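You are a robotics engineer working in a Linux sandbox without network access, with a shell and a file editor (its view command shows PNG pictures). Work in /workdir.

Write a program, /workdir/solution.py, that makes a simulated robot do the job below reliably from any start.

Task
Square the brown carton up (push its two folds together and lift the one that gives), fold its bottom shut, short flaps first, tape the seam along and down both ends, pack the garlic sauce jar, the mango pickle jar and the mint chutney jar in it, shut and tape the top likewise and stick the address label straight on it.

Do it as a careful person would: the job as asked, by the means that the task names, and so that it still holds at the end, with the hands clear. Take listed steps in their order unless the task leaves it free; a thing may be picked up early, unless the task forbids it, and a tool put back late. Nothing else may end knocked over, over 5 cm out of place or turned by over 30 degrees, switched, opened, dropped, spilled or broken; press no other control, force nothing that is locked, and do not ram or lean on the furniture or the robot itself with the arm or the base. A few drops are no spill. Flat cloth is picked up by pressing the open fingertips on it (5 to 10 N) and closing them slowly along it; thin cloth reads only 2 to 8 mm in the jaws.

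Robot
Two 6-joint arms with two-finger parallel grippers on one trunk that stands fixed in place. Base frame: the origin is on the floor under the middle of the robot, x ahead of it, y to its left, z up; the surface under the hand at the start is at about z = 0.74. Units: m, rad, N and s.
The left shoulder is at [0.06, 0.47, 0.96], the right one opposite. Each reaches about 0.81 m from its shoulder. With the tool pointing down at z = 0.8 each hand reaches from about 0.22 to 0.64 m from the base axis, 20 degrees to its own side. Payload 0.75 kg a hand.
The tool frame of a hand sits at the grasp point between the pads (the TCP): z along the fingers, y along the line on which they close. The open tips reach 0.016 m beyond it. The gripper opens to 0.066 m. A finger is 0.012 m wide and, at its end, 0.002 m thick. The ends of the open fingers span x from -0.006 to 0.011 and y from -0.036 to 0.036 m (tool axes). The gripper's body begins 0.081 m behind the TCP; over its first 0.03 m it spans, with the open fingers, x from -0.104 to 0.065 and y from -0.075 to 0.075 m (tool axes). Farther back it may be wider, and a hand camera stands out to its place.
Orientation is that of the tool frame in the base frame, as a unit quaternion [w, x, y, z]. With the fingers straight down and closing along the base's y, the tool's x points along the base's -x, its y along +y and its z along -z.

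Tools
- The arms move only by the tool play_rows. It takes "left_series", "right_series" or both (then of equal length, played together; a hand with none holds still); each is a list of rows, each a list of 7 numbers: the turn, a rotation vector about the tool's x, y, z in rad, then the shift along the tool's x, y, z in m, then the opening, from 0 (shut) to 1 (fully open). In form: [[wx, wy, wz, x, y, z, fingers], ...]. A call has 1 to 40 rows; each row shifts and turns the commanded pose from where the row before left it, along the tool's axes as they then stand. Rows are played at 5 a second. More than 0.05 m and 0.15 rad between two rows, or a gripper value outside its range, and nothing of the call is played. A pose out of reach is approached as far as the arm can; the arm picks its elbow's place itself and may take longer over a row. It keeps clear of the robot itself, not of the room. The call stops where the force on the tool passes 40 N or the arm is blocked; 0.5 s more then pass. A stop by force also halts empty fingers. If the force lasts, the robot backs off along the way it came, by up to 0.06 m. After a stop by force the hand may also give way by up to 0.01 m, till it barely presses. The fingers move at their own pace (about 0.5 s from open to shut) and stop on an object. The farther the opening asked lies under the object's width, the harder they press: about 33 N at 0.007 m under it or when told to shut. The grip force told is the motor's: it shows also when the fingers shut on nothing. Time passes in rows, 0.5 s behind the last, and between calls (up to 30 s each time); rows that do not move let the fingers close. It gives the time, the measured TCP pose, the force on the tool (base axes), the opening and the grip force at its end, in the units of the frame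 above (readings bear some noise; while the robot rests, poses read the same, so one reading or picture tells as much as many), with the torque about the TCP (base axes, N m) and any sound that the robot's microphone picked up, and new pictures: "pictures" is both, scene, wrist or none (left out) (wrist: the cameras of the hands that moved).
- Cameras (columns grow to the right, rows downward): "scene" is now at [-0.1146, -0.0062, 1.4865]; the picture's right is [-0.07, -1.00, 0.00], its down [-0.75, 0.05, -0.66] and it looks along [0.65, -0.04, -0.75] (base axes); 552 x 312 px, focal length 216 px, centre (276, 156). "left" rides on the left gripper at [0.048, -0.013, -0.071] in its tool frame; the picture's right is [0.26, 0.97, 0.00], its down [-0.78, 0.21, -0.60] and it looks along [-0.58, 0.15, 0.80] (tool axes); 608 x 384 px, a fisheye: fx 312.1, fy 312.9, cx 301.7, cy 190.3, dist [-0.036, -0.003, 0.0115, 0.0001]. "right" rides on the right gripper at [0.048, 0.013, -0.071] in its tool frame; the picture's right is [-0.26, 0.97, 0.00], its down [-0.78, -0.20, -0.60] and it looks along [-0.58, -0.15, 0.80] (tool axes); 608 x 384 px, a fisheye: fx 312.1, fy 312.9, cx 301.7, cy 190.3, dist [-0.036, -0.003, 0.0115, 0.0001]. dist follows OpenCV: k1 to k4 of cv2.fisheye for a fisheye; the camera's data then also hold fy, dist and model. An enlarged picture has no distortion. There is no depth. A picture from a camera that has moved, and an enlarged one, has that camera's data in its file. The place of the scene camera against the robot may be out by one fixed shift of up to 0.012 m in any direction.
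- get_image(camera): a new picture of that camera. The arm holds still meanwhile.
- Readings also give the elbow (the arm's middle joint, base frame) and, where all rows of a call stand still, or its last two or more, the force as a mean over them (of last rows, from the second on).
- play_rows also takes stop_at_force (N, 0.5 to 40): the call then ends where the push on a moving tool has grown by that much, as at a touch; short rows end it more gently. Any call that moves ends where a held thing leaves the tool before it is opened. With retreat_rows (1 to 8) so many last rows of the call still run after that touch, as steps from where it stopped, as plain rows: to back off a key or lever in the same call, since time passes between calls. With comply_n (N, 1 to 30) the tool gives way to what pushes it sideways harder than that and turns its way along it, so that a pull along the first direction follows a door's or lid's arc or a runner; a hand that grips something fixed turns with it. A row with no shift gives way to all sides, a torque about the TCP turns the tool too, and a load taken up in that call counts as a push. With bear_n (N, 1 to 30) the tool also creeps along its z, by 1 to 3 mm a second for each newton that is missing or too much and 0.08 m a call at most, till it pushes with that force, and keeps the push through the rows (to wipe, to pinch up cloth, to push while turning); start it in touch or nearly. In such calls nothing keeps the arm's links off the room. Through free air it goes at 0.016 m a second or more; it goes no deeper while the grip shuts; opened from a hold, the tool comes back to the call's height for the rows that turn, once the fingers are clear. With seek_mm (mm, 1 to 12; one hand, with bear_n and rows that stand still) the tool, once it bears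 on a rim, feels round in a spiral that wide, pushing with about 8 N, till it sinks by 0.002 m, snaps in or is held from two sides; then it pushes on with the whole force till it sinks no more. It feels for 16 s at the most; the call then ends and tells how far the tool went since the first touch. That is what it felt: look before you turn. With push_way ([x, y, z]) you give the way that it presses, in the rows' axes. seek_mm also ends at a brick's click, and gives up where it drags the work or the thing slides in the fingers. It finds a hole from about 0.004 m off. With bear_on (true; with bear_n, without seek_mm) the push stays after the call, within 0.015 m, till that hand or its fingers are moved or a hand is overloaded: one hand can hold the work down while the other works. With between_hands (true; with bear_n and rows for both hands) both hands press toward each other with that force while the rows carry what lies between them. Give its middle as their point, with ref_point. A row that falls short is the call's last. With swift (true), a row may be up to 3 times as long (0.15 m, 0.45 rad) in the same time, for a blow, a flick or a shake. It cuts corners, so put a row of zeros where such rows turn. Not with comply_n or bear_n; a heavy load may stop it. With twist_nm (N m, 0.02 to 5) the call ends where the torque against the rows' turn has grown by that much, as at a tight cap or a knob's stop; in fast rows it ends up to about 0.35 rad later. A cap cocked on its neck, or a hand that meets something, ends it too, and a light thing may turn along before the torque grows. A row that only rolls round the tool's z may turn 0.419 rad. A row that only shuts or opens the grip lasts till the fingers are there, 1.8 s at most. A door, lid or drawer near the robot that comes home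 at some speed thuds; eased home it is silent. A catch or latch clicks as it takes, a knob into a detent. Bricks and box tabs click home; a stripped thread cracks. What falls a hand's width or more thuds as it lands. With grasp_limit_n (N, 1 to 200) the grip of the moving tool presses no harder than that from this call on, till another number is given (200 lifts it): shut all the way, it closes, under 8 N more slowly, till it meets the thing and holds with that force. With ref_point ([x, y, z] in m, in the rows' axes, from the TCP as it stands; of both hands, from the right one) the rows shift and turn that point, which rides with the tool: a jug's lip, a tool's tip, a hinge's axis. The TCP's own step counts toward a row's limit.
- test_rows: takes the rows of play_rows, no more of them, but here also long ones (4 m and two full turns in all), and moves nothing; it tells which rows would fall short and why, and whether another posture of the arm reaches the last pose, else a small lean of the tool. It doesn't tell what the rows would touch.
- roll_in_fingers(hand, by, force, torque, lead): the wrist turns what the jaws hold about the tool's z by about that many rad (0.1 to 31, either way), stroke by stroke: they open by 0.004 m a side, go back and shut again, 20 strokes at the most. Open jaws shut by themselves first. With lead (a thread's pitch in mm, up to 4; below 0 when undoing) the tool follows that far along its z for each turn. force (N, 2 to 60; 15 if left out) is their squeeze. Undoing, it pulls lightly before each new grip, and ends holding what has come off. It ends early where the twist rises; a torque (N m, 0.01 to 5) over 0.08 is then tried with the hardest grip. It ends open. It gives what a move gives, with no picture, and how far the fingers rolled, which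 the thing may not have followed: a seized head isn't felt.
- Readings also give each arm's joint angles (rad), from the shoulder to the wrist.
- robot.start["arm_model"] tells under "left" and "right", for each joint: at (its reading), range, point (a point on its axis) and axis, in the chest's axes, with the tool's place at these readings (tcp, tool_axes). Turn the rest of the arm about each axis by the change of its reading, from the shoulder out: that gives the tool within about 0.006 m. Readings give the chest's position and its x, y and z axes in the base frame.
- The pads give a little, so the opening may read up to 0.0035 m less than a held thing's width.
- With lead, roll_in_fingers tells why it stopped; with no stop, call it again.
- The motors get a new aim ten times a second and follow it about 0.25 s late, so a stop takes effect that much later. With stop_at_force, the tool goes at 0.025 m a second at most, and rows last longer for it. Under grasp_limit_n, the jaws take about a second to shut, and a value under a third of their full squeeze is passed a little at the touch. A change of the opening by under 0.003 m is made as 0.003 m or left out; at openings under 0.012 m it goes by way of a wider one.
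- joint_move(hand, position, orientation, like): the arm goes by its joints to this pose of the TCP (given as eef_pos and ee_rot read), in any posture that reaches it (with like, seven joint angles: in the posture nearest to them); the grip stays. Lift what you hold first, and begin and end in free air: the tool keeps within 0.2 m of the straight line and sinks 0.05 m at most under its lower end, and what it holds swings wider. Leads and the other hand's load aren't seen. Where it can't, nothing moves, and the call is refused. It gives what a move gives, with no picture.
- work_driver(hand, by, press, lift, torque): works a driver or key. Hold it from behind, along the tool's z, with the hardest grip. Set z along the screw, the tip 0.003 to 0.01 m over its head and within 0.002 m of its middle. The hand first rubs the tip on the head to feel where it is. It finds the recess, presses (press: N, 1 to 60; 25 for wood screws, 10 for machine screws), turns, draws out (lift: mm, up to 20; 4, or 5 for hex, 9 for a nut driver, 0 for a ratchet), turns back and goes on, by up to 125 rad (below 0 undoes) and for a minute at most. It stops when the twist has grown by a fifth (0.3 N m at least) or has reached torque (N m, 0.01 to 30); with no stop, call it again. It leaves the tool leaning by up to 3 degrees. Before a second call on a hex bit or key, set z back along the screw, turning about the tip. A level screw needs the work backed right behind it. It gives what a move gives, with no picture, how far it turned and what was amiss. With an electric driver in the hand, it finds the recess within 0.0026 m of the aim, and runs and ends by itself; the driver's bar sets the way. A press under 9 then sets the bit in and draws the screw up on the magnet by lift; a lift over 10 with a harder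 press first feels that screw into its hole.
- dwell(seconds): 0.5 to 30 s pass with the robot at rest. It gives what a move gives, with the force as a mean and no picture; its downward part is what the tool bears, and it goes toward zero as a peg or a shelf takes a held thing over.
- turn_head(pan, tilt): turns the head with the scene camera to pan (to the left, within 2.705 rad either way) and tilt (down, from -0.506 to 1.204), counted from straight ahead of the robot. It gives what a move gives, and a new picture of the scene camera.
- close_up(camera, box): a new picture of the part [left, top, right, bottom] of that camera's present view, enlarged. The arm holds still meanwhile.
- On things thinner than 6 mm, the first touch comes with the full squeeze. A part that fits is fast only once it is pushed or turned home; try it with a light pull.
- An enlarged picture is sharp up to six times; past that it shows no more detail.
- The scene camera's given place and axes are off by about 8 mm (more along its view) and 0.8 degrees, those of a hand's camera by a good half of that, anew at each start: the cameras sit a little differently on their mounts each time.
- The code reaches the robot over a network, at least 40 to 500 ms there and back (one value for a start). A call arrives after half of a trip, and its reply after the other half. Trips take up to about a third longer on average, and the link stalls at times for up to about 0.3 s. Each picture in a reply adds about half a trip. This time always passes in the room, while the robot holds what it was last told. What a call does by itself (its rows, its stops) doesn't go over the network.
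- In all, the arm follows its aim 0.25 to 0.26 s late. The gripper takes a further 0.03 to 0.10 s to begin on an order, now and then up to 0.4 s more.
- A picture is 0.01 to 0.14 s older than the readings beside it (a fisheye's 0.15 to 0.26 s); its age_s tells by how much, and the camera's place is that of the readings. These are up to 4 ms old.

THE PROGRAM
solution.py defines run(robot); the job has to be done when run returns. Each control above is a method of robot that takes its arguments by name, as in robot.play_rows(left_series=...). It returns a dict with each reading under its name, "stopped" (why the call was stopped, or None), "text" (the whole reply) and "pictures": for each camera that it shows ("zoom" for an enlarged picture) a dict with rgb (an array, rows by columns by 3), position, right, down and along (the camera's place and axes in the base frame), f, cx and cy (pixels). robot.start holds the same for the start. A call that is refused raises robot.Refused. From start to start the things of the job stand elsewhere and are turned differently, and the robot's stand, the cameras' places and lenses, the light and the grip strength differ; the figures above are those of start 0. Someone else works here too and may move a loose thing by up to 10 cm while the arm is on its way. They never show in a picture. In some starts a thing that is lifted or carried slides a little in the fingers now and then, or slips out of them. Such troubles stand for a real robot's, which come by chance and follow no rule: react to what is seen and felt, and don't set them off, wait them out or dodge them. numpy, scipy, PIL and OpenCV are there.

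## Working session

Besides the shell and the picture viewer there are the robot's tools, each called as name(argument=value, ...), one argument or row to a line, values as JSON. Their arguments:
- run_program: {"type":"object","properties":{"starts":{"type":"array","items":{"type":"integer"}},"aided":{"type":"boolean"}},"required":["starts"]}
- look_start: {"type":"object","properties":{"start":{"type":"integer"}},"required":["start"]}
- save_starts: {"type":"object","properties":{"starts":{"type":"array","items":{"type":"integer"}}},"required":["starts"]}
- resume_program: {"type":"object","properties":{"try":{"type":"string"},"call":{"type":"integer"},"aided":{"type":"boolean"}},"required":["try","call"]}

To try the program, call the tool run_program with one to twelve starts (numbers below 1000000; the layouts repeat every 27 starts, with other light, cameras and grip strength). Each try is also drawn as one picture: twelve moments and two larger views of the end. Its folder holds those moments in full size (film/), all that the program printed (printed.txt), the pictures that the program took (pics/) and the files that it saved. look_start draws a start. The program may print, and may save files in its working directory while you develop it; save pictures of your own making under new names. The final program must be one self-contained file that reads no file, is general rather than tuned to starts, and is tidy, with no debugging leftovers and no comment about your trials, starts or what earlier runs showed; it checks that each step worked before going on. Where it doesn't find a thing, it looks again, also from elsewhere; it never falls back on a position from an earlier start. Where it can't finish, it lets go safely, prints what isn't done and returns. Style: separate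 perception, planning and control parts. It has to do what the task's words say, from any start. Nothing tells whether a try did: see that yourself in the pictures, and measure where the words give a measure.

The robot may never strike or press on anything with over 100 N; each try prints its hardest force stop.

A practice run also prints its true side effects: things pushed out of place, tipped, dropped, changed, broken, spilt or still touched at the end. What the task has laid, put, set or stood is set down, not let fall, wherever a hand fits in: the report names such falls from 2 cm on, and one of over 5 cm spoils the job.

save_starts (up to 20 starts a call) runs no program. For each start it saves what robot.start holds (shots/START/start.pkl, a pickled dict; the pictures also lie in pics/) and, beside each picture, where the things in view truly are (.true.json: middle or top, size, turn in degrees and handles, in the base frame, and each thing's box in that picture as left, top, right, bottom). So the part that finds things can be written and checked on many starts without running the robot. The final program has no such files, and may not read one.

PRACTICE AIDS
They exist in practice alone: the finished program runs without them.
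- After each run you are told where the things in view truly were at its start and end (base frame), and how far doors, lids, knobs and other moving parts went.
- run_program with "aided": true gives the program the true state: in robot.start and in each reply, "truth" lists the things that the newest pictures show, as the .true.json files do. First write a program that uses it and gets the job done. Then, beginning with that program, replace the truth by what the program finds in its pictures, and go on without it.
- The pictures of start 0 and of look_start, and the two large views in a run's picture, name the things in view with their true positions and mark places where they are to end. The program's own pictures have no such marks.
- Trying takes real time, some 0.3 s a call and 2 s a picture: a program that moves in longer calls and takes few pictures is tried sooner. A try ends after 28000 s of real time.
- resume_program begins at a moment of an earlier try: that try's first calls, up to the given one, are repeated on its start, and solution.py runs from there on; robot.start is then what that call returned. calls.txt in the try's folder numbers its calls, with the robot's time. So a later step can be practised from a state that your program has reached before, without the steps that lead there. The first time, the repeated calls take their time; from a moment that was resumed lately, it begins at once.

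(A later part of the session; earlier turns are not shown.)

```bash
cd /workdir && cat src/d_plan.py
```

```text
from c_space import *

# ======================================================================
# Planning: the carton and the tape gun
# ======================================================================

HINGE_LONG, HINGE_SHORT, CARD = 0.21, 0.14, 0.0037
HALF = np.array([HINGE_LONG / 2 + CARD, HINGE_SHORT / 2 + CARD, 0.0505])
FLAP, SLOT = 0.0705, 0.003
FAR, RIGHT, NEAR, LEFT = range(4)
OUTWARD = (Y, X, -Y, -X)
OPEN, AJAR, SHUT = (0, 0, 0, 0), (45, 88, 45, 88), (90, 90, 90, 90)


class Carton:
    """The carton's pose, the angle between its walls and the fold angles of its flaps, by side.

    Its frame lies in the middle of its walls, x along it to the right. The upper flaps are those at +z."""

    def __init__(self, K, lower=OPEN, upper=OPEN, square=90.0):
        self.K, self.lower, self.upper, self.square = K, lower, upper, square

    def but(self, **changes):
        return Carton(**{**vars(self), **changes})

    def panels(self):
        """Poses and half sizes of the four walls, the lower flaps and the upper flaps."""
        e = HINGE_SHORT / 2 * heading(-self.square)
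        corners = [-e - X * HINGE_LONG / 2, -e + X * HINGE_LONG / 2, e + X * HINGE_LONG / 2, e - X * HINGE_LONG / 2]
        poses, halves = np.tile(np.eye(4), (12, 1, 1)), np.zeros((12, 3))
        for i in range(4):
            a, b = corners[i], corners[(i + 1) % 4]
            length = np.linalg.norm(b - a)
            along = (b - a) / length
            out = np.array([-along[1], along[0], 0])
            middle, height = (a + b) / 2 + out * CARD / 2, HALF[2] - CARD * (i % 2)
            poses[i, :3], halves[i] = np.column_stack([along, out, Z, middle]), [length / 2, CARD / 2, height]
            for k, end, angles in ((4, -1, self.lower), (8, 1, self.upper)):
                t = np.radians(angles[i])
                up, face = end * Z * np.cos(t) - out * np.sin(t), out * np.cos(t) + end * Z * np.sin(t)
                poses[k + i, :3] = np.column_stack([along * end, face, up, middle + end * height * Z + up * FLAP / 2])
                halves[k + i] = [length / 2 - SLOT, CARD / 2, FLAP / 2]
        return self.K @ poses, halves

    def ends(self):
        """How far the flaps stand out below and above the walls."""
        return [FLAP * np.cos(np.radians(min(angles))) + CARD / 2 * (min(angles) > 10) for angles in (self.lower, self.upper)]

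    def block(self):
        """One block round all of it."""
        below, above = self.ends()
        return Block(self.K @ pose([0, 0, (above - below) / 2], np.eye(3)), 2 * HALF + [0, 0, above + below])

    def blocks(self):
        """A block for the walls and the lower flaps, and one for each upper flap that stands up."""
        poses, halves = self.panels()
        return [self.but(upper=SHUT).block()] + [Block(T, 2 * h) for T, h, a in zip(poses[8:], halves[8:], self.upper) if a < 80]

    def corners(self):
        """The corners of each panel."""
        poses, halves = self.panels()
        return np.einsum("nij,nkj->nki", poses[:, :3, :3], CORNERS * halves[:, None]) + poses[:, None, :3, 3]

    def rested(self):
        """The carton raised or lowered till it rests on the table."""
        return self.but(K=shifted(self.K, (TABLE - self.corners()[..., 2].min()) * Z))

    def placed(self, middle, yaw, roll=0.0):
        """The carton at rest at this place, rolled about its length from standing."""
        return self.but(K=pose([middle[0], middle[1], 0], rot(Z, yaw) @ rot(X, roll))).rested()

    def folded(self, side, angle):
        return self.but(upper=[angle if i == side else a for i, a in enumerate(self.upper)])

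    def stands(self):
        return self.K[2, 2] > 0.7

    def middle(self):
        return self.K[:3, 3]

    def turned_over(self):
        """The same carton, told from its other end."""
        lower, upper = ([a[NEAR], a[RIGHT], a[FAR], a[LEFT]] for a in (self.upper, self.lower))
        return Carton(self.K @ pose([0, 0, 0], rot(X, 180)), lower, upper, 180 - self.square)

    def yaw(self):
        return yaw_of(self.K[:3, 0])

    def path_to(self, goal, roll=0.0, height=0.13):
        """The carton's states as it is slid to a goal or, with a roll about its length, lifted, rolled and set down."""
        start, yaw = self.K, (goal.yaw() - self.yaw() + 180) % 360 - 180
        path = []
        for t in np.linspace(0, 1, int(max(abs(roll) / 15, abs(yaw) / 12, 1)) + 2):
            state = self.but(K=pose(start[:3, 3] * (1 - t) + goal.K[:3, 3] * t, rot(Z, yaw * t) @ start[:3, :3] @ rot(X, roll * t)))
            if roll:
                state.K[2, 3] = max(state.rested().K[2, 3] + 0.02, TABLE + height)
            path.append(state)
        return [self] + path + [goal] if roll else path


# The gun's frame lies in its middle: x from the handle to the nose, z from its side plate to its roll.
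ROLLER, GUN_WEIGHT = np.array([0.1415, -0.0505, 0.0]), 4.5
GUN_BALLS = np.array([[0.035 + 0.03 * np.cos(t), 0.008 + 0.03 * np.sin(t), 0, 0.031] for t in np.radians(np.arange(0, 360, 60))]
                     + [[0.1415, -0.0505, z, 0.014] for z in (-0.016, 0.016)] + [[0.105, -0.035, z, 0.02] for z in (-0.012, 0.012)]
                     + [[x, -0.017, 0, 0.018] for x in (-0.05, -0.08, -0.11, -0.14)])


GUN_GRIP = pose([-0.04, -0.017, -0.007], axes(lean(X, 35), y=-Y))


JAR_RADIUS, JAR_HEIGHT = 0.024, 0.066
JAR_BALLS = np.array([[0, 0, z, JAR_RADIUS] for z in (0.018, 0.046)])


def jar_grip(slant):
    """The tool's pose over a jar's foot when it holds the lid."""
    return put([0, 0, 0.008], (JAR_HEIGHT - 0.014) * Z, axes(lean(-X, slant), x=X))


def jar_post(foot):
    return Post(foot, JAR_RADIUS, JAR_HEIGHT)


def held_balls(grip, balls):
    return np.column_stack([apply(np.linalg.inv(grip), balls[:, :3]), balls[:, 3]])


# ======================================================================
# Planning: the hands' ways
# ======================================================================

class Way:
    """A joint path for one hand and how good it is: 1 with room and ease to spare, under 0 if it cannot be taken."""

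    def __init__(self, hand, poses, path, opening, load, merit, note):
        self.hand, self.poses, self.path, self.merit, self.note = hand, poses, path, merit, note
        self.grips = list(np.broadcast_to(opening, len(poses)))
        self.balls = [arm_balls(hand, q, g, load) for q, g in zip(path, self.grips)]


def find_ways(hand, choices, opening, blocks, work=None, load=None, tight=None):
    """Ways for (poses, cost, note) choices, the best first.

    For each pose, work holds blocks that only fingers and load may touch, and tight holds blocks that the fingers pass closely."""
    ways = []
    for poses, cost, note in choices:
        for path in joint_paths(hand, poses):
            merit = min(min(ease(hand, q) for q in path) / 0.25, 1.0)
            if merit < 0:
                continue
            way = Way(hand, poses, path, opening, load, merit, note)
            gaps = [room_gap(np.vstack(way.balls), blocks)] + [own_gap(hand, b) for b in way.balls]
            for i, balls in enumerate(way.balls):
                gaps.append(0.01 + room_gap(balls[FINGERS:FINGERS + len(HAND_BALLS)], [TABLE_TOP] + (work[i] if work else [])))
                gaps.append(3 * room_gap(balls[:FINGERS], tight[i] if tight else []))
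            way.merit = min(merit, min(gaps) / 0.03)
            if way.merit > 0:
                way.merit -= cost
                ways.append(way)
    return best_first(ways)


def best_first(ways):
    return sorted(ways, key=lambda w: -w.merit)


def best_pair(choices, most=12):
    """Of pairs of lists of left and right ways, the best two ways that keep the arms apart when they are taken in step."""
    best = None
    for a, b in itertools.chain(*(itertools.product(lefts[:most], rights[:most]) for lefts, rights in choices)):
        merit = min(a.merit, b.merit) + 0.2 * max(a.merit, b.merit)
        if best is None or merit > best[0]:
            gap = min(ball_gap(p, q) for p, q in zip(a.balls, b.balls))
            merit += min(gap / 0.03 - 1, 0)
            if gap > 0 and (best is None or merit > best[0]):
                best = (merit, a, b)
    if best is None:
        raise Trouble("the hands find no way round the carton")
    return best[1:]


def way_beside(ways, balls):
    """The best of these ways that keeps clear of the other arm's balls."""
    for way in ways:
        way.merit += min(ball_gap(np.vstack(way.balls), balls) / 0.03 - 1, 0)
    ways = [way for way in best_first(ways) if ball_gap(np.vstack(way.balls), balls) > 0.005]
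    if not ways:
        raise Trouble("the hands are in each other's way")
    return ways[0]


def on_end_wall(carton, side, spot, R, gap):
    normal = side * carton.K[:3, 0]
    return put([0, 0, TIP], apply(carton.K, [side * HALF[0], *spot]) + normal * (gap + 0.006 * abs(R[:, 0] @ normal)), R)


def squeeze_steps(path):
    """The carton's state and the fingertips' distance from it as the hands come, carry it and leave."""
    return list(zip([path[0]] * 2 + path + [path[-1]] * 2, [0.03, 0.01] + [0.0] * len(path) + [0.01, 0.03]))


def plan_roll(path, blocks):
    """Ways for rolling the carton between its end walls: open fingertips, square to one wall, turn it, and shut ones are its pivot."""
    steps, spot = squeeze_steps(path), (-0.028, 0.006)
    work = [c.blocks() for c, _ in steps]
    turners, pivots = [], []
    for hand, side in zip(HANDS, (-1, 1)):
        turning, resting = [], []
        for turn, tilt in itertools.product(range(0, 360, 45), (-8, 0, 8)):
            R = axes(-side * X, x=Z) @ rot(Z, turn) @ rot(Y, tilt)
            turning.append(([on_end_wall(c, side, spot, c.K[:3, :3] @ R, gap) for c, gap in steps], 0.02 * abs(tilt), (turn, tilt)))
        for tilt, turn, flip in itertools.product((45, 60), (-60, -30, 0, 30, 60), (1, -1)):
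            R = axes(rot(X, turn) @ lean(-side * X, 90 - tilt), x=flip * X)
            resting.append(([on_end_wall(c, side, spot, rot(Z, c.yaw()) @ R, gap) for c, gap in steps], 0.002 * (abs(turn) + tilt - 45), (tilt, turn, flip)))
        turners.append(find_ways(hand, turning, 0.8, blocks, work))
        pivots.append(find_ways(hand, resting, 0.0, blocks, work))
    return best_pair([(turners[0], pivots[1]), (pivots[0], turners[1])])


def plan_pinch(path, flaps, asides, blocks):
    """Ways for moving the carton by one of these flaps, told by their panels, pinched so far from its middle."""
    states, ways = [path[0]] + path + [path[-1]], []
    panels = [c.panels() for c in states]
    for hand, flap in itertools.product(HANDS, flaps):
        choices = []
        for slant, flip, aside in itertools.product(range(-60, 61, 15), (1, -1), asides):
            R = axes(rot(Y, slant) @ -Z, y=flip * Y)
            G = put([0, 0, TIP], [-aside * np.sign(R[0, 2] + 1e-6), 0, FLAP / 2 - 0.026], R)
            back = shifted(G, 0.045 * Z + 0.02 * (Z - R[:, 2]) * (aside > 0))
            holds = [back] + [G] * len(path) + [back]
            choices.append(([poses[flap] @ T for (poses, _), T in zip(panels, holds)], 0.003 * abs(slant) + aside, (flap, slant, flip, aside)))
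        others = [[Block(T, 2 * h) for i, (T, h) in enumerate(zip(*p)) if i != flap] for p in panels]
        ways += find_ways(hand, choices, 0.45, blocks, [c.blocks() for c in states], tight=others)
    return best_first(ways)


def plan_jar(hand, foot, slant, blocks, beside):
    """Ways down to a jar that stands, or is to stand, on this spot, beside other jars."""
    choices = []
    for turn in range(0, 360, 15):
        T = pose(foot, rot(Z, turn)) @ jar_grip(slant)
        choices.append(([shifted(T, 0.09 * Z), T], 0.001 * abs(rot_log(T[:3, :3].T @ axes(-Z, x=SHOULDER[hand] - foot))[2]), turn))
    return find_ways(hand, choices, 1.0, blocks, [beside] * 2, tight=[beside] * 2)


def plan_packing(carton, blocks):
    """For each of three spots in the carton, the right hand's way down to it. Near the ends, the jar is tipped to make room for the hand."""
    poses, halves = carton.panels()
    walls = [Block(poses[i], 2 * halves[i]) for i in (0, 1, 2, 3, 8, 9, 10, 11)]
    ways, packed = [], []
    for x, y, side in ((0.0, 0.034, -1), (0.05, 0.033, 1), (-0.05, 0.033, 1)):
        foot, choices = np.array([x, side * y, CARD * (1.5 if x else 0.5) - HALF[2]]), []
        for turn, slant, tip in itertools.product((20, 25, 30) if x else (-20, -10, 0, 10, 20), (16, 20, 24), (6, 10) if x else (0,)):
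            J = carton.K @ pose(foot, rot(Y, -tip * np.sign(x)) @ rot(Z, -side * (90 + turn * (np.sign(x) or 1))))
            T = J @ jar_grip(slant)
            room = min(room_gap(hand_balls(shifted(T, h * Z), 0.9), walls) for h in (0, 0.02, 0.04, 0.06))
            choices.append(([shifted(T, h * Z) for h in (0.19, 0.1, 0.0)], 0.01 * tip - 100 * room, (slant, apply(carton.K, foot), round(room, 4), turn, tip)))
        ways += find_ways("right", choices, 0.9, blocks, [packed] * 3, tight=[packed] * 3)[:1]
        packed = packed + [jar_post(apply(carton.K, foot))]
    if len(ways) < 3:
        raise Trouble("the hand cannot reach into the carton")
    return ways


def plan_relay(slants, blocks, edge):
    """A free spot where the left hand can stand a jar and the right hand can take it at each of these slants."""
    spots = [np.array([x, y, TABLE]) for x in np.arange(edge + 0.045, 0.5, 0.02) for y in np.arange(-0.1, 0.11, 0.02)]
    spots = [p for p in spots if room_gap(np.array([[*p, JAR_RADIUS]]), blocks) > 0.03]
    best = (0.0, None)
    for p in sorted(spots, key=lambda p: max(np.linalg.norm(p - s) for s in SHOULDER.values()))[:25]:
        merit = min(max([w.merit for w in plan_jar(hand, p, slant, blocks, [])], default=0.0)
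                    for hand, slant in [("left", 20)] + [("right", s) for s in set(slants)])
        best = max(best, (merit, p), key=lambda b: b[0])
        if merit > 0.7:
            break
    if best[1] is None:
        raise Trouble("there is no spot where a jar can change hands")
    return best[1]


class Lid:
    """Hand poses for work on the upper end of the standing carton. Its frame lies in the middle of the rim."""

    # The tape's track: the roller's place along and over the lid, the handle's rise, and the push along and upward.
    STROKE = ([(0.155, 0.03, 115, 0, 0), (0.135, -0.048, 122, 0, 0)]
              + [(0.1207, z, 122 - 50 * (z + 0.048), -5, 0) for z in (-0.048, -0.028, -0.008)]
              + [(0.13, 0.005, 112, 0, 0), (0.122, 0.03, 100, 0, 0), (0.099, 0.028, 85, 0, 0)]
              + [(x, 0.014, 64 + 210 * x, 0, -7.5 - 10 * x) for x in np.linspace(0.099, -0.099, 11)]
              + [(-0.108, 0.014, 42, 0, -5), (-0.118, 0.018, 36, 0, 0), (-0.132, 0.01, 28, 0, 0), (-0.132, -0.006, 28, 0, 0),
                 (-0.1207, -0.006, 28, 5, 0), (-0.128, -0.008, 28, 0, 0), (-0.128, -0.024, 28, 0, 0),
                 (-0.1207, -0.026, 28, 5, 0), (-0.1207, -0.046, 28, 5, 0), (-0.135, -0.044, 34, 0, 0), (-0.17, 0.05, 50, 0, 0)])
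    FIRST, TACKED, CROSSED, OVER = 2, 12, 19, 23

    def __init__(self, carton, half_turn=False):
        self.carton = carton.but(K=carton.K @ pose([0, 0, 0], rot(Z, 180 * half_turn)))
        self.T = self.carton.K @ pose(HALF[2] * Z, np.eye(3))

    def blocks(self, angles):
        return self.carton.but(upper=angles).blocks()

    @staticmethod
    def on_flap(side, angle, radius):
        """A point on the outer face of a flap that is folded by this angle, and the face's normal."""
        out, t = OUTWARD[side], np.radians(angle)
        hinge = out * (HALF[1 - side % 2] - CARD / 2) - Z * CARD * (side % 2)
        normal = out * np.cos(t) + Z * np.sin(t)
        return hinge + radius * (Z * np.cos(t) - out * np.sin(t)) + normal * CARD / 2, normal

    def touch(self, point, normal, R, finger=0.0):
        return self.T @ put([0, finger, TIP], point + normal * 0.006 * abs(R[:, 0] @ normal), R)

    def fold(self, side, angles, flip, radius=0.052):
        """Fingertips that lead a flap through these angles, always nearly square to it, from a pose clear of it."""
        out, poses = OUTWARD[side], []
        for angle, gap in [(angles[0], 0.04)] + [(a, 0.0) for a in angles]:
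            point, normal = self.on_flap(side, angle, radius)
            poses.append(self.touch(point + gap * normal, normal, axes(lean(-out, np.interp(angle, [0, 60, 90], [78, 30, 15])), x=flip * out)))
        return poses

    def hook(self, flip, rise):
        """Poses, openings and flap angles as one finger holds the right flap down and the other starts the far flap over it."""
        keys = [((0.064, 0.028, 0.1), (0.09, 0.122), 14, 0), ((0.064, 0.028, 0.03), (0.09, 0.052), 14, 0),
                ((0.064, 0.028, -0.008), (0.09, 0.014), 14, 0), ((0.064, 0.026, -0.009), (0.072, 0.031), 14, 0),
                ((0.064, 0.016, -0.011), (0.053, 0.03), 8, 25), ((0.064, 0.006, -0.013), (0.031, 0.027), 0, 48),
                ((0.064, 0.014, -0.003), (0.06, 0.036), 0, 20), ((0.066, 0.012, 0.02), (0.068, 0.05), 0, 20), ((0.075, 0.008, 0.11), (0.064, 0.14), 0, 20)]
        poses, grips = [], []
        for inner, outer, yaw, _ in keys:
            z = lean(-heading(yaw), 90 - rise)
            span = np.r_[0, np.subtract(outer, inner[1:])]
            span[0] = -(span @ z) / z[0]
            gap = min(np.linalg.norm(span), JAW)
            poses.append(self.T @ put([0, -flip * gap / 2, TIP], inner, axes(z, y=flip * span)))
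            grips.append(gap / JAW)
        return poses, grips, [key[3] for key in keys]

    def shut(self, flip, rise, yaw):
        """Poses and flap angles as the shut fingers, coming from the right, lead the far flap down and leave it."""
        R = axes(lean(-heading(yaw), 90 - rise), y=flip * rot(Z, yaw) @ Y)
        poses, angles = [], (25, 25, 40, 55, 70, 85, 100, 55)
        for angle, gap in zip(angles, (0.04, 0.012, 0, 0, 0, 0, 0, 0.05)):
            point, normal = self.on_flap(FAR, angle, 0.054)
            poses.append(self.touch(point + gap * normal + X * 0.012 * (angle / 90) ** 2, normal, R))
        return poses, angles

    def holds(self, spots, turns, above):
        """Choices of open fingertips over and on the lid, leaning this many degrees round from its length."""
        choices = []
        for (x, y), turn, slant, flip in itertools.product(spots, turns, (25, 40, 50, 60), (1, -1)):
            R = axes(lean(heading(turn), slant), y=flip * heading(turn + 90))
            choices.append(([self.touch(np.array([x, y, CARD / 2 + h]), Z, R) for h in (above, 0.0)], 0.005 * slant, (x, y, turn, slant, flip)))
        return choices

    def stroke(self, grip):
        """Poses of the hand that leads the gun up the right wall, over the lid and down the left wall, and the roller's pushes."""
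        poses, pushes = [], []
        for x, z, rise, along, up in self.STROKE:
            gun = put(ROLLER, [x, 0, z], rot(Y, rise) @ np.column_stack([X, Z, -Y]))
            poses.append(self.T @ gun @ grip)
            pushes.append(self.T[:3, :3] @ [along, 0, up])
        return poses, pushes


def plan_gun(gun, grip, blocks):
    """The right hand's way down to the gun's handle; a little askew where the wrist would be at its end."""
    choices = []
    for askew in (0, -4, 4, -8, 8, -12, 12):
        T = gun @ grip
        T = turned(T, rot(Z, askew), T[:3, 3])
        above = turned(T, rot(gun[:3, 1], -18), T[:3, 3])
        choices.append(([shifted(above, 0.11 * Z), shifted(T, 0.03 * Z), T], 0.03 * abs(askew), askew))
    ways = find_ways("right", choices, 0.75, blocks)
    if not ways:
        raise Trouble("the tape gun's place is out of reach")
    return ways[0]


def plan_shorts(carton, blocks):
    """Ways for folding both short flaps down and leaving them."""
    lid, angles = Lid(carton), (0, 15, 30, 45, 60, 75, 90, 102, 75, 55)
    work = [lid.blocks((0, a, 0, a)) for a in (0, *angles, 55)]
    ways = []
    for hand, side in zip(HANDS, (LEFT, RIGHT)):
        strokes = [lid.fold(side, angles, flip) for flip in (1, -1)]
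        ways.append(find_ways(hand, [(poses + [shifted(poses[-1], 0.08 * Z)], 0, None) for poses in strokes], 0.8, blocks, work))
    return best_pair([ways])


def plan_hooks(carton, blocks):
    """Ways for starting both long flaps over the short ones."""
    ways = []
    for hand in HANDS:
        lid, found = Lid(carton, hand == "left"), []
        for flip, rise in itertools.product((1, -1), (33, 38, 43)):
            poses, grips, angles = lid.hook(flip, rise)
            work = [lid.blocks((a, 60 if i < 2 else 90, a, 90)) for i, a in enumerate(angles)]
            found += find_ways(hand, [(poses, 0.01 * rise, (flip, rise))], grips, blocks, work)
        ways.append(best_first(found))
    return best_pair([ways])


def plan_longs(carton, blocks):
    """Ways for folding both long flaps down and leaving them."""
    ways = []
    for hand in HANDS:
        lid, found = Lid(carton, hand == "left"), []
        for note in itertools.product((1, -1), (35, 45), (0, 15, 30)):
            poses, angles = lid.shut(*note)
            found += find_ways(hand, [(poses, 0.005 * abs(note[2] - 20), note)], 0.0, blocks, [lid.blocks((a, 90, a, 90)) for a in angles])
        ways.append(best_first(found))
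    return best_pair([ways])


def plan_taping(carton, grip, blocks):
    """The gun hand's way, and the other hand's ways for holding the flaps shut at first and the carton still at last."""
    lid = Lid(carton)
    flat = lid.blocks(SHUT)
    strokes = find_ways("right", [(lid.stroke(grip)[0], 0, None)], 0.33, blocks, [flat] * len(lid.STROKE), held_balls(grip, GUN_BALLS))
    if not strokes:
        raise Trouble("the gun cannot be led over the carton")
    stroke = strokes[0]
    first = [(p, cost + 0.01 * abs(note[2]), note) for p, cost, note in lid.holds([(-0.035, 0), (-0.06, 0)], (-15, 0, 15), 0.09)]
    last = lid.holds([(x, y) for x in (-0.04, 0.0, 0.03) for y in (0.02, 0.05)], (-110, -90, -70, -50), 0.04)
    return (stroke, way_beside(find_ways("left", first, 1.0, blocks, [flat] * 2), np.vstack(stroke.balls[:lid.TACKED])),
            way_beside(find_ways("left", last, 1.0, blocks, [flat] * 2), np.vstack(stroke.balls[lid.CROSSED - 1:])))


# The label's frame lies in its middle: x from its free end to the feeder, z out of its printed side.
LABEL = np.array([0.1, 0.062])
LABEL_PINCH = np.array([0.016 - LABEL[0] / 2, 0, 0])


def on_label(label, pitch, flip, offset=(0, 0, 0)):
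    """The tool's pose with the fingertips above and under the label's free end, pointing along it and down by this pitch."""
    return label @ put([0, 0, TIP], LABEL_PINCH + offset, axes(lean(X, 90 - pitch), y=flip * Z))


def plan_peel(label, blocks):
    """The left hand's ways to the label's free end, and up and back with it."""
    choices = []
    for pitch, flip in itertools.product((20, 26, 32), (1, -1)):
        steps = [(pitch, -0.06, 0.04), (pitch, -0.03, 0.002), (pitch, 0, 0), (pitch + 5, 0.003, 0.02), (pitch + 10, 0.006, 0.05), (pitch + 10, 0.0, 0.11)]
        choices.append(([on_label(label, p, flip, (x, 0, z)) for p, x, z in steps], 0.02 * pitch, (pitch, flip)))
    return find_ways("left", choices, 0.45, blocks)


def plan_label(carton, flip, blocks):
    """The left hand's way for laying the label on the lid and letting go, and the right hand's for pressing it on."""
    lid, best = Lid(carton), []
    flat = lid.blocks(SHUT)
    steps = ((0.006, 0.09), (0.006, 0.05), (0.005, 0.035), (0.003, 0.022), (0.001, 0.011), (0.001, 0.014), (-0.03, 0.024), (-0.06, 0.07))
    for side in (0.033, -0.033):
        place = lid.T @ pose([0, side, CARD / 2], np.eye(3))
        lays = find_ways("left", [([on_label(place, 22, flip, (x, 0, z)) for x, z in steps], 0, place)], [0] * 5 + [0.2] * 3, blocks, [flat] * len(steps))
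        choices = []
        for turn, slant, way in itertools.product((90, 120, 150, 180), (15, 30), (1, -1)):
            R = axes(lean(heading(turn), slant), x=way * heading(turn))
            spots = [(0.03, 0.05), (0.03, 0.0), (0.03, 0.012), (0.0, 0.012), (0.0, 0.0)]
            spots += [(x, h) for x, h in ((0.0, 0.012), (-0.033, 0.015), (-0.033, 0.0), (-0.033, 0.05))]
            choices.append(([lid.touch(np.array([x, side, CARD / 2 + h]), Z, R) for x, h in spots], 0.01 * slant, (turn, slant, way)))
        presses = find_ways("right", choices, 0.45, blocks, [flat] * 9)
        for lay, press in itertools.product(lays[:2], presses[:12]):
            gap = ball_gap(np.vstack(lay.balls[4:]), np.vstack(press.balls[:5]))
            best.append((min(lay.merit, press.merit, gap / 0.02), lay, press))
    merit, lay, press = max(best, key=lambda b: b[0], default=(-1, None, None))
    if merit < -0.3:
        raise Trouble("the hands find no way to put the label on")
    return lay, press


def plan_views(hand, mount, target, blocks, other, count=8):
    """Postures, as unlike each other as can be, in which a hand's camera looks at a target; in an order that is quick to pass."""
    rng, found = np.random.default_rng(1), []
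    for _ in range(5000):
        look = rot(Z, rng.uniform(0, 360)) @ lean(X, rng.uniform(0, 55))
        along = unit(look + rng.normal(size=3) * 0.1)
        camera = pose(target - look * rng.uniform(0.24, 0.36), rot(along, rng.uniform(0, 360)) @ axes(along, x=X + 0.01 * Y))
        for q in postures(hand, camera @ np.linalg.inv(mount)):
            if ease(hand, q) > 0.15:
                balls = arm_balls(hand, q, 1.0)
                if min(room_gap(balls, blocks), own_gap(hand, balls), ball_gap(balls, other)) > 0.06:
                    found.append(q)
        if len(found) >= 150:
            break
    if len(found) < count:
        raise Trouble(f"the {hand} hand finds no room to look at the carton")
    found, picked = np.array(found), [0]
    while len(picked) < count:
        picked.append(np.linalg.norm((found[:, None] - found[picked]) * [3, 3, 2, 1, 1.5, 0.6], axis=2).min(axis=1).argmax())
    views, left = [postures(hand, HOME[hand])[0]], list(found[picked])
    while left:
        views.append(left.pop(int(np.argmin([np.abs(q - views[-1]).sum() for q in left]))))
    return views[1:]
```

```bash
cd /workdir && cat src/e_see.py
```

```text
from d_plan import *

# ======================================================================
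# Perception: pictures
# ======================================================================

# Tints: the logarithms of red over green and of green over blue, less those of the table.
GREEN_TABLE, WHITE, BROWN, ORANGE, RED = (0.0, 0.0), (0.15, -0.06), (0.34, 0.26), (0.52, 0.8), (1.14, 0.05)
LIDS = {"garlic sauce jar": (0.37, 0.96), "mango pickle jar": (1.39, 0.11), "mint chutney jar": (-0.51, 0.43)}


def camera_pose(picture):
    R = np.column_stack([picture["right"], picture["down"], picture["along"]])
    return pose(picture["position"], Rotation.from_matrix(R).as_matrix())


def log_colours(picture):
    return np.log(cv2.GaussianBlur(np.asarray(picture["rgb"], np.float32), (0, 0), 0.7) + 6)


def table_tint(pictures):
    """The table's colour for one camera: the greenest of what fills much of these pictures."""
    log = np.vstack([log_colours(picture)[::3, ::3].reshape(-1, 3) for picture in pictures])
    ratios = log[:, :2] - log[:, 1:]
    lit = ratios[(log[:, 1] > 4.2) & (ratios[:, 1] > -0.05)]
    tint = np.median(lit[lit[:, 0] <= np.percentile(lit[:, 0], 12)], axis=0)
    return np.median(lit[np.abs(lit - tint).sum(axis=1) < 0.08], axis=0)


class View:
    """A picture, the pose of the camera that took it, and the tints in it."""

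    def __init__(self, picture, T, table):
        self.rgb, self.T = np.asarray(picture["rgb"]), T
        self.f = np.array([picture["f"], picture.get("fy") or picture["f"]])
        self.centre = np.array([picture["cx"], picture["cy"]]) - 0.5
        self.dist = picture["dist"] if picture.get("model") == "fisheye" else None
        log = log_colours(picture)
        self.light = log[..., 1]
        self.tint = (log[..., :2] - log[..., 1:] - table).astype(np.float32)
        self.dark = (log.max(axis=2) < 4.0).astype(np.float32)
        self.brown = np.clip((self.tint.sum(axis=2) - 0.03) / 0.49, 0, 1)

    def like(self, tint, within):
        """1 where the picture has this tint, falling through a half at this distance from it."""
        return np.clip(1.5 - np.linalg.norm(self.tint - np.float32(tint), axis=2) / within, 0, 1)

    def red(self):
        return np.clip((self.tint[..., 0] - self.tint[..., 1] - 0.2) / 0.6, 0, 1)

    def white(self):
        """1 where the picture is as bright as the paper in it, and has no colour."""
        plain = self.like(WHITE, 0.25)
        level = np.percentile(self.light * (plain > 0.5), 99.5)
        return np.clip((np.exp(self.light - level) - 0.55) / 0.3, 0, 1) * plain

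    def _bend(self, t):
        k, s = self.dist, t * t
        return 1 + s * (k[0] + s * (k[1] + s * (k[2] + s * k[3])))

    def project(self, points, T=None):
        T = self.T if T is None else T
        p = (np.asarray(points, float) - T[:3, 3]) @ T[:3, :3]
        if self.dist is None:
            return self.centre + self.f * p[..., :2] / np.maximum(p[..., 2:], 1e-3)
        r = np.linalg.norm(p[..., :2], axis=-1, keepdims=True) + 1e-12
        t = np.arctan2(r, p[..., 2:])
        return self.centre + self.f * p[..., :2] * t * self._bend(np.minimum(t, 1.5)) / r

    def rays(self, pixels):
        v = (np.asarray(pixels, float) - self.centre) / self.f
        z = np.ones_like(v[..., :1])
        if self.dist is not None:
            t = d = np.linalg.norm(v, axis=-1, keepdims=True) + 1e-12
            for _ in range(6):
                t = d / self._bend(t)
            v, z = v / d * np.sin(t), np.cos(t)
        return np.concatenate([v, z], -1) @ self.T[:3, :3].T

    def on_level(self, pixels, height):
        v = self.rays(pixels)
        return self.T[:3, 3] + v * (height - self.T[2, 3]) / np.minimum(v[..., 2:], -1e-3)

    def inside(self, pixels, margin=2):
        return ((pixels >= margin) & (pixels < np.array(self.rgb.shape[1::-1]) - 1 - margin)).all(axis=-1)

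    def sample(self, image, pixels):
        grid = pixels.reshape(-1, pixels.shape[-2], 2).astype(np.float32)
        values = cv2.remap(image.astype(np.float32), grid[..., 0], grid[..., 1], cv2.INTER_LINEAR, borderMode=cv2.BORDER_CONSTANT)
        return values.reshape(pixels.shape[:-1])

    def scale(self, point):
        """Pixels to the metre at a point."""
        return self.f[0] / np.linalg.norm(point - self.T[:3, 3])


# ======================================================================
# Perception: fitting shapes to pictures
# ======================================================================

def placed(poses, owner, points):
    return np.einsum("nij,nj->ni", poses[owner, :3, :3], points) + poses[owner, :3, 3]


def first_hit(origin, rays, poses, halves):
    """How far each ray goes till it meets a box; infinite if it meets none."""
    start = np.einsum("bji,bj->bi", poses[:, :3, :3], origin - poses[:, :3, 3])[:, None]
    way = rays @ poses[:, :3, :3] + 1e-12
    a, b = (-halves[:, None] - start) / way, (halves[:, None] - start) / way
    near, far = np.minimum(a, b).max(axis=2), np.maximum(a, b).min(axis=2)
    return np.where((near <= far) & (near > 0), near, np.inf).min(axis=0)


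class Boxes:
    """A shape made of boxes, each with a pose of its own, and points along their edges."""

    def __init__(self, halves, step=0.007):
        owner, points, ways = [], [], []
        for i, half in enumerate(halves):
            for axis, s, t in itertools.product(range(3), (-1, 1), (-1, 1)):
                n = int(2 * half[axis] / step) * int(half[axis] > 0.005)
                p = np.tile(half * np.roll([0, s, t], axis), (n, 1))
                p[:, axis] = half[axis] * (2 * (np.arange(n) + 0.5) / max(n, 1) - 1)
                owner += [i] * n
                points.append(p)
                ways.append(np.tile(np.eye(3)[axis], (n, 1)))
        self.halves, self.owner, self.points, self.ways = halves, np.array(owner), np.vstack(points), np.vstack(ways)

    def edges(self, view, poses, which=slice(None)):
        """The edge points in the room and in the picture, and the edges' normals there."""
        world = placed(poses, self.owner[which], self.points[which])
        pixels = view.project(world)
        tangent = view.project(placed(poses, self.owner[which], self.points[which] + 0.001 * self.ways[which])) - pixels
        return world, pixels, tangent[:, ::-1] * [1, -1] / (np.linalg.norm(tangent, axis=1, keepdims=True) + 1e-9)

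    def outline(self, view, poses):
        """The points on the outline, by box and in its axes, and the picture's outward normals there."""
        _, pixels, normal = self.edges(view, poses)

        def solid(k, which):
            return np.isfinite(first_hit(view.T[:3, 3], view.rays(pixels[which] + k * normal[which]), poses, self.halves))

        keep = np.flatnonzero(view.inside(pixels))
        behind = solid(-0.3, keep)
        on_outline = behind != solid(0.3, keep)
        keep, behind = keep[on_outline], behind[on_outline]
        normal[keep] *= np.where(behind, 1, -1)[:, None]
        keep = keep[solid(-4, keep) & ~solid(4, keep)]
        return self.owner[keep], self.points[keep], normal[keep]


class Hull:
    """A convex shape, given by its corners."""

    def __init__(self, corners):
        self.corners = np.asarray(corners, float)

    def outline(self, view, poses):
        eye = np.linalg.inv(poses[0]) @ view.T
        rays = self.corners - eye[:3, 3]
        rays /= np.linalg.norm(rays, axis=1, keepdims=True)
        flat = rays @ axes(rays.mean(axis=0), x=eye[:3, 0])
        a = self.corners[cv2.convexHull(np.float32(1000 * flat[:, :2] / np.maximum(flat[:, 2:], 0.02)), returnPoints=False)[:, 0]]
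        ways = np.roll(a, -1, axis=0) - a
        counts = (np.linalg.norm(ways, axis=1) / 0.003).astype(int) + 1
        side = np.repeat(np.arange(len(a)), counts)
        points = a[side] + ways[side] * np.concatenate([(np.arange(n) + 0.5) / n for n in counts])[:, None]
        pixels = view.project(apply(poses[0], points))
        tangent = view.project(apply(poses[0], points + 0.01 * ways[side])) - pixels
        keep = view.inside(pixels)
        normal = tangent[:, ::-1] * [1, -1] / (np.linalg.norm(tangent, axis=1, keepdims=True) + 1e-9)
        return np.zeros(keep.sum(), int), points[keep], normal[keep]


def brick(middle, size):
    return CORNERS * np.asarray(size) / 2 + middle


def rounded(middle, size, radius):
    ball = np.array([unit(v) for v in itertools.product((0, 0.5, 1), repeat=3) if any(v)])
    return np.vstack([middle + corner * (np.asarray(size) / 2 - radius + radius * ball) for corner in CORNERS])


def drum(middle, radius, low, high):
    t = np.linspace(0, 2 * np.pi, 32, endpoint=False)
    return np.vstack([np.column_stack([middle[0] + radius * np.cos(t), middle[1] + radius * np.sin(t), np.full(32, z)]) for z in (low, high)])


class Sight:
    """A shape in a view, the mask that shows it there, and the places where its outline has been found."""

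    def __init__(self, view, shape, mask, dark_hides=True):
        self.view, self.shape, self.mask, self.dark_hides = view, shape, mask, dark_hides
        self.hidden = self.sought = 0

    def match(self, poses, reach):
        view = self.view
        owner, points, normal = self.shape.outline(view, poses)
        self.sought, self.hidden, self.found = len(owner), 0, (owner, points, normal, np.zeros(0))
        if not self.sought:
            return
        pixels, steps = view.project(placed(poses, owner, points)), np.arange(-reach - 4, reach + 5)
        line = pixels[:, None] + steps[:, None] * normal[:, None]
        mask, seen = view.sample(self.mask, line), view.inside(line)
        fall = mask[:, 2:-6] + mask[:, 3:-5] - mask[:, 5:-3] - mask[:, 6:-2]
        good = (mask[:, :-8] > 0.7) & (mask[:, 8:] < 0.5) & seen[:, :-8] & seen[:, 8:]
        if self.dark_hides:
            light = view.sample(view.light, line)
            good &= (light[:, 8:] > light[:, :-8] - 0.6) & (light[:, 8:] > 3.9)
        score = fall * good * (1 - 0.5 * np.abs(steps[4:-4]) / reach)
        best, row = np.clip(score.argmax(axis=1), 1, 2 * reach - 1), np.arange(self.sought)
        before, peak, after = (fall[row, best + k] for k in (-1, 0, 1))
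        offset = best - reach + np.clip((after - before) / (2 * np.maximum(2 * peak - before - after, 1e-3)), -1, 1)
        found = score[row, best] > 0.3
        self.found = owner[found], points[found], normal[found], ((pixels * normal).sum(axis=1) + offset)[found]

    def errors(self, poses, camera):
        owner, points, normal, goal = self.found
        return (self.view.project(placed(poses, owner, points), camera) * normal).sum(axis=1) - goal


def gauss_newton(misfit, x, rounds=3):
    """Lessen misfit(x), errors in standard deviations with outliers among them, and x itself. Also gives the normal matrix."""
    for _ in range(rounds):
        errors = misfit(x)
        slopes = np.column_stack([(misfit(x + d) - errors) / 1e-3 for d in np.eye(len(x)) * 1e-3])
        weighted = slopes.T / (1 + (errors / 2) ** 2)
        normal = weighted @ slopes + np.eye(len(x))
        x = x - np.linalg.solve(normal, weighted @ errors + x)
    return x, normal


class Fit:
    """Finds the numbers x, each about 0 +- 1, with which build(x), the shapes' poses and the camera's, match the sights best."""

    def __init__(self, sights, build, count, reaches):
        def misfit(x, spread=1.0):
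            poses, camera = build(x)
            return np.concatenate([sight.errors(poses, camera) for sight in sights]) / spread

        self.x = np.zeros(count)
        for reach in reaches:
            poses, sights[0].view.T = build(self.x)
            for sight in sights:
                sight.match(poses, int(reach))
            self.x, self.normal = gauss_newton(lambda x: misfit(x, max(reach / 4, 0.7)), self.x)
        self.poses, sights[0].view.T = build(self.x)
        self.errors = misfit(self.x)
        self.matched = int((np.abs(self.errors) < 2).sum())
        self.share = self.matched / max(sum(sight.sought for sight in sights), 1)


def nudged(T, x):
    """A pose shifted by the first three numbers and turned about its origin by the last three."""
    return pose(T[:3, 3] + x[:3], rot_exp(x[3:6]) @ T[:3, :3])


def slid(T, x):
    """A pose shifted on its level by the first two numbers and turned about the vertical by the third."""
    return nudged(T, np.array([x[0], x[1], 0, 0, 0, x[2]]))


def narrowing(view, point, distance):
    """How far to seek an outline, in pixels and round by round, that may be this far off."""
    return np.geomspace(max(view.scale(point) * distance, 4), 3.5, 5)


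def fit_on_level(sights, T, off=0.012):
    """The pose of a thing that stands or lies within this distance of the pose T, and the fit."""
    view = sights[0].view
    fit = Fit(sights, lambda x: (slid(T, x * [0.02, 0.02, 0.2])[None], view.T), 3, narrowing(view, T[:3, 3], off))
    return fit.poses[0], fit


def silhouette(view, pieces, T, shrink=1.0):
    """A mask of convex pieces, given by their corners in the frame T."""
    image = np.zeros((np.array(view.rgb.shape[:2]) / shrink).astype(int), np.uint8)
    for corners in pieces:
        pixels = (view.project(apply(T, corners)) + 0.5) / shrink - 0.5
        cv2.fillConvexPoly(image, cv2.convexHull(np.int32(np.round(np.clip(pixels, -3000, 3000) * 8))), 1, shift=3)
    return image


def search(view, mask, pieces, T, turns, within=1.0):
    """Where on its level, within a distance of T and turned from it by one of these angles, a thing fills the mask best. Also how well."""
    shrink = max(view.scale(T[:3, 3]) / 250, 1.0)
    small = cv2.resize(mask, tuple((np.array(mask.shape[::-1]) / shrink).astype(int)), interpolation=cv2.INTER_AREA)
    origin = view.project(T[:3, 3])
    grid = (np.dstack(np.meshgrid(np.arange(small.shape[1]), np.arange(small.shape[0]))) + 0.5) * shrink - 0.5
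    places = view.on_level(grid, T[2, 3])
    far = np.linalg.norm(places - T[:3, 3], axis=2) > within
    best = (-np.inf, T)
    for turn in turns:
        U = turned(T, rot(Z, turn), T[:3, 3])
        inner = silhouette(view, pieces, U, shrink)
        rim = cv2.dilate(inner, np.ones((7, 7), np.uint8)) - inner
        if not inner.any() or not rim.any():
            continue
        kernel = np.float32(inner / inner.sum() - 0.7 * rim / rim.sum())
        anchor = np.clip(np.round((origin + 0.5) / shrink - 0.5), 0, np.array(small.shape[::-1]) - 1).astype(int)
        score = np.where(far, -1, cv2.filter2D(small, -1, kernel, anchor=tuple(anchor.tolist()), borderType=cv2.BORDER_CONSTANT))
        at = np.unravel_index(score.argmax(), score.shape)
        if score[at] > best[0]:
            best = (float(score[at]), pose(places[at], U[:3, :3]))
    return best[1], best[0]


# ======================================================================
# Perception: the things of the job
# ======================================================================

class Look:
    """How a thing looks: its convex pieces in its own frame, and the mask of a view that shows them."""

    def __init__(self, name, pieces, mask, turns=True):
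        self.name, self.pieces, self.mask, self.turns = name, pieces, mask, turns
        self.size = np.abs(np.vstack(pieces)).max()

    def sights(self, view):
        mask = self.mask(view)
        return [Sight(view, Hull(corners), mask, dark_hides=False) for corners in self.pieces]

    def find(self, view, T, within, turn):
        """Its pose within this distance and this turn of T, or None."""
        turns = np.linspace(-turn, turn, 2 * (turn // 7) + 1) if self.turns else [0]
        U, score = search(view, self.mask(view), self.pieces, T, turns, within)
        if score < 0.4:
            return None
        U, fit = fit_on_level(self.sights(view), U)
        return None if fit.share < 0.5 else U if self.turns else pose(U[:3, 3], T[:3, :3])


def closed(mask, size):
    return cv2.morphologyEx(mask, cv2.MORPH_CLOSE, np.ones((size, size), np.uint8))


BOARD_SIZE, FEEDER_SIZE = np.array([0.23, 0.11, 0.009]), np.array([0.118, 0.12, 0.075])
JAR_LOOKS = {name: Look(name, [drum((0, 0), 0.02, 0.0525, JAR_HEIGHT)], lambda view, tint=tint: view.like(tint, 0.4), turns=False)
             for name, tint in LIDS.items()}
GUN_LOOK = Look("tape gun", [drum((0.0375, 0.0075), 0.037, 0.0228, 0.023), rounded([-0.088, -0.017, 0], (0.129, 0.0205, 0.032), 0.004)], View.red)
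LABEL_LOOK = Look("address label", [brick((0, 0, 0), (*LABEL, 0.0002))], lambda view: closed(view.white(), 5))
BOARD_LOOK = Look("board", [brick(BOARD_SIZE[2] / 2 * Z, BOARD_SIZE)], lambda view: view.like(BROWN, 0.2))
LEAFLET_LOOK = Look("leaflet", [np.array([[x, y, z] for x, z in ((0, 0), (0.153, 0.265)) for y in (-0.21, 0.21)])], lambda view: closed(view.white(), 9))


def find_edge(view):
    """How far ahead the table begins."""
    xs, green = np.arange(0.15, 0.5, 0.002), view.like(GREEN_TABLE, 0.1) * (1 - view.dark)
    lines = view.sample(green, view.project(np.array([[[x, y, TABLE] for x in xs] for y in np.linspace(-0.3, 0.3, 25)])))
    return float(np.median(xs[np.cumsum(0.5 - lines, axis=1)[:, :100].argmax(axis=1)]))


def find_gun_in_hand(view, tool, grip):
    """The tool's pose in the frame of the gun that it holds about so, or None."""
    def held(x):
        return np.linalg.inv(grip @ pose(x[:3] * [0.01, 0.001, 0.01], rot_exp(x[3:] * [0.02, 0.15, 0.02])))

    fit = Fit(GUN_LOOK.sights(view), lambda x: ((tool @ np.linalg.inv(held(x)))[None], view.T), 6, (40, 25, 14, 8, 5, 4))
    return fit


def lying_flat(middle, yaw, square=2.0):
    """The carton as it lies on its front wall, with this angle between its walls."""
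    return Carton(np.eye(4), square=square).placed(middle, yaw, -90)


def search_carton(view, carton, within, turns):
    """Where a carton of this shape fills the brown of a view best, and how well."""
    K, score = search(view, view.like(BROWN, 0.22), carton.but(K=np.eye(4)).corners(), carton.K, turns, within)
    return carton.but(K=K), score


def fit_carton(view, carton, off=0.02):
    """The carton whose outline matches the view, from one that is this far off; also the share of the outline that is found."""
    def state(x):
        flaps = dict(lower=carton.lower + 2 * x[4:8] * (min(carton.lower) < 45), upper=carton.upper + 4 * x[8:]) if len(x) > 4 else {}
        return carton.but(K=slid(carton.K, x[:3] * [0.02, 0.02, 0.2]), square=carton.square + 8 * x[3], **flaps).rested()

    sight = Sight(view, Boxes(carton.panels()[1]), view.brown)
    fit = Fit([sight], lambda x: (state(x).panels()[0], view.T), 12 if carton.stands() else 4, narrowing(view, carton.middle(), off))
    return state(fit.x).but(lower=carton.lower), fit.share


def find_flaps(view, carton):
    """The carton with its upper flaps where the corrugation shows on their ends. Where none shows, an end is turned away or hidden."""
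    grain = np.sqrt(np.maximum(cv2.cornerMinEigenVal(np.log(np.exp(view.light) + 12), 5), 0))
    ridges = np.tanh(cv2.morphologyEx(grain, cv2.MORPH_TOPHAT, np.ones((13, 13), np.uint8)) / 0.12)
    end = np.linspace([-0.9, 0, 1], [0.9, 0, 1], 30)

    def support(side, angle):
        poses, halves = carton.folded(side, angle).panels()
        points = apply(poses[8 + side], end * halves[8 + side])
        rays, others = points - view.T[:3, 3], np.arange(12) != 8 + side
        lengths, pixels = np.linalg.norm(rays, axis=1), view.project(points)
        rays /= lengths[:, None]
        seen = view.inside(pixels) & (first_hit(view.T[:3, 3], rays, poses[others], halves[others]) > lengths)
        facing = -rays @ poses[8 + side, :3, 2]
        score = (view.sample(ridges, pixels) * (facing > 0.05) - 0.35 * np.clip(facing / 0.3, 0.4 * (facing > 0.05), 1)) * seen
        return score.mean() - 0.002 * abs(angle - expected[side])

    expected = carton.upper
    for side in (NEAR, FAR, LEFT, RIGHT) * 2:
        carton = carton.folded(side, max(np.arange(-8, 91, 2.0), key=lambda angle: support(side, angle)))
    return carton


# ======================================================================
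# Perception: calibration
# ======================================================================

POSE_SPREAD = np.array([0.02, 0.02, 0.02, 0.05, 0.05, 0.05])
ARM_SPREAD = np.array([0.017, 0.017, 0.017, 0.05, 0.05, 0.05, 0.004, 0.004, 0.004, 0.006, 0.006, 0.006])
SCENE_SPREAD = np.array([0.009, 0.009, 0.009, 0.011, 0.011, 0.011])


def locate_camera(view, carton, off):
    """The camera's pose from the carton's outline, and the matrix that weighs errors in it; None if the outline is not found."""
    (poses, halves), T = carton.panels(), view.T
    fit = Fit([Sight(view, Boxes(halves), view.brown)], lambda x: (poses, nudged(T, x * POSE_SPREAD)), 6, np.geomspace(off, 3.5, 7))
    if fit.share < 0.4 or fit.matched < 40:
        return None
    doubt = np.linalg.inv(fit.normal) * np.outer(POSE_SPREAD, POSE_SPREAD) + np.diag([2e-4] * 3 + [5e-4] * 3) ** 2
    return view.T, np.linalg.cholesky(np.linalg.inv(doubt)).T


class Calibration:
    """The joints' zero errors, the cameras' true places and the flat carton's, from views of that carton."""

    def __init__(self, mounts, scene, carton):
        self.given_mounts, self.given_scene, self.seen_carton = mounts, scene, carton
        self.looks, self.x = [], np.zeros(33)

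    def zero(self, hand, x=None):
        return self._arm(hand, self.x if x is None else x)[:6]

    def mount(self, hand, x=None):
        errors = self._arm(hand, self.x if x is None else x)
        return self.given_mounts[hand] @ pose(errors[6:9], rot_exp(errors[9:]))

    @staticmethod
    def _arm(hand, x):
        return x[9:].reshape(2, 12)[HANDS.index(hand)] * ARM_SPREAD

    def camera(self, name, joints=None, x=None):
        x = self.x if x is None else x
        if name == "scene":
            return nudged(self.given_scene, x[3:9] * SCENE_SPREAD)
        return forward(name, joints + self.zero(name, x)) @ self.mount(name, x)

    def carton(self, x=None):
        return self.seen_carton.but(K=slid(self.seen_carton.K, (self.x if x is None else x)[:3] * 0.03))

    def add(self, name, joints, view):
        """Learn from one more view. False if the carton is not found in it."""
        known = sum(look[0] == name for look in self.looks) >= 3
        carton, view.T = self.carton(), self.camera(name, joints)
        found = locate_camera(view, carton, 25 if known or name == "scene" else 50)
        if found:
            self.looks.append((name, joints, carton.K, *found))
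            self.x = least_squares(self.misfit, self.x, method="lm").x
        return bool(found)

    def misses(self, x):
        back = np.linalg.inv(self.carton(x).K)
        for name, joints, K, T, weight in self.looks:
            U = K @ back @ self.camera(name, joints, x)
            yield weight @ np.r_[U[:3, 3] - T[:3, 3], rot_log(U[:3, :3] @ T[:3, :3].T)]

    def misfit(self, x):
        return np.concatenate([e / (1 + e @ e / 400) ** 0.25 for e in self.misses(x)] + [x])

    def drop_strays(self):
        """Forget the views that do not agree with the rest."""
        misses = [np.linalg.norm(e) for e in self.misses(self.x)]
        self.looks = [look for look, miss in zip(self.looks, misses) if miss < max(12, 4 * np.median(misses))]
        self.x = least_squares(self.misfit, self.x, method="lm").x
```

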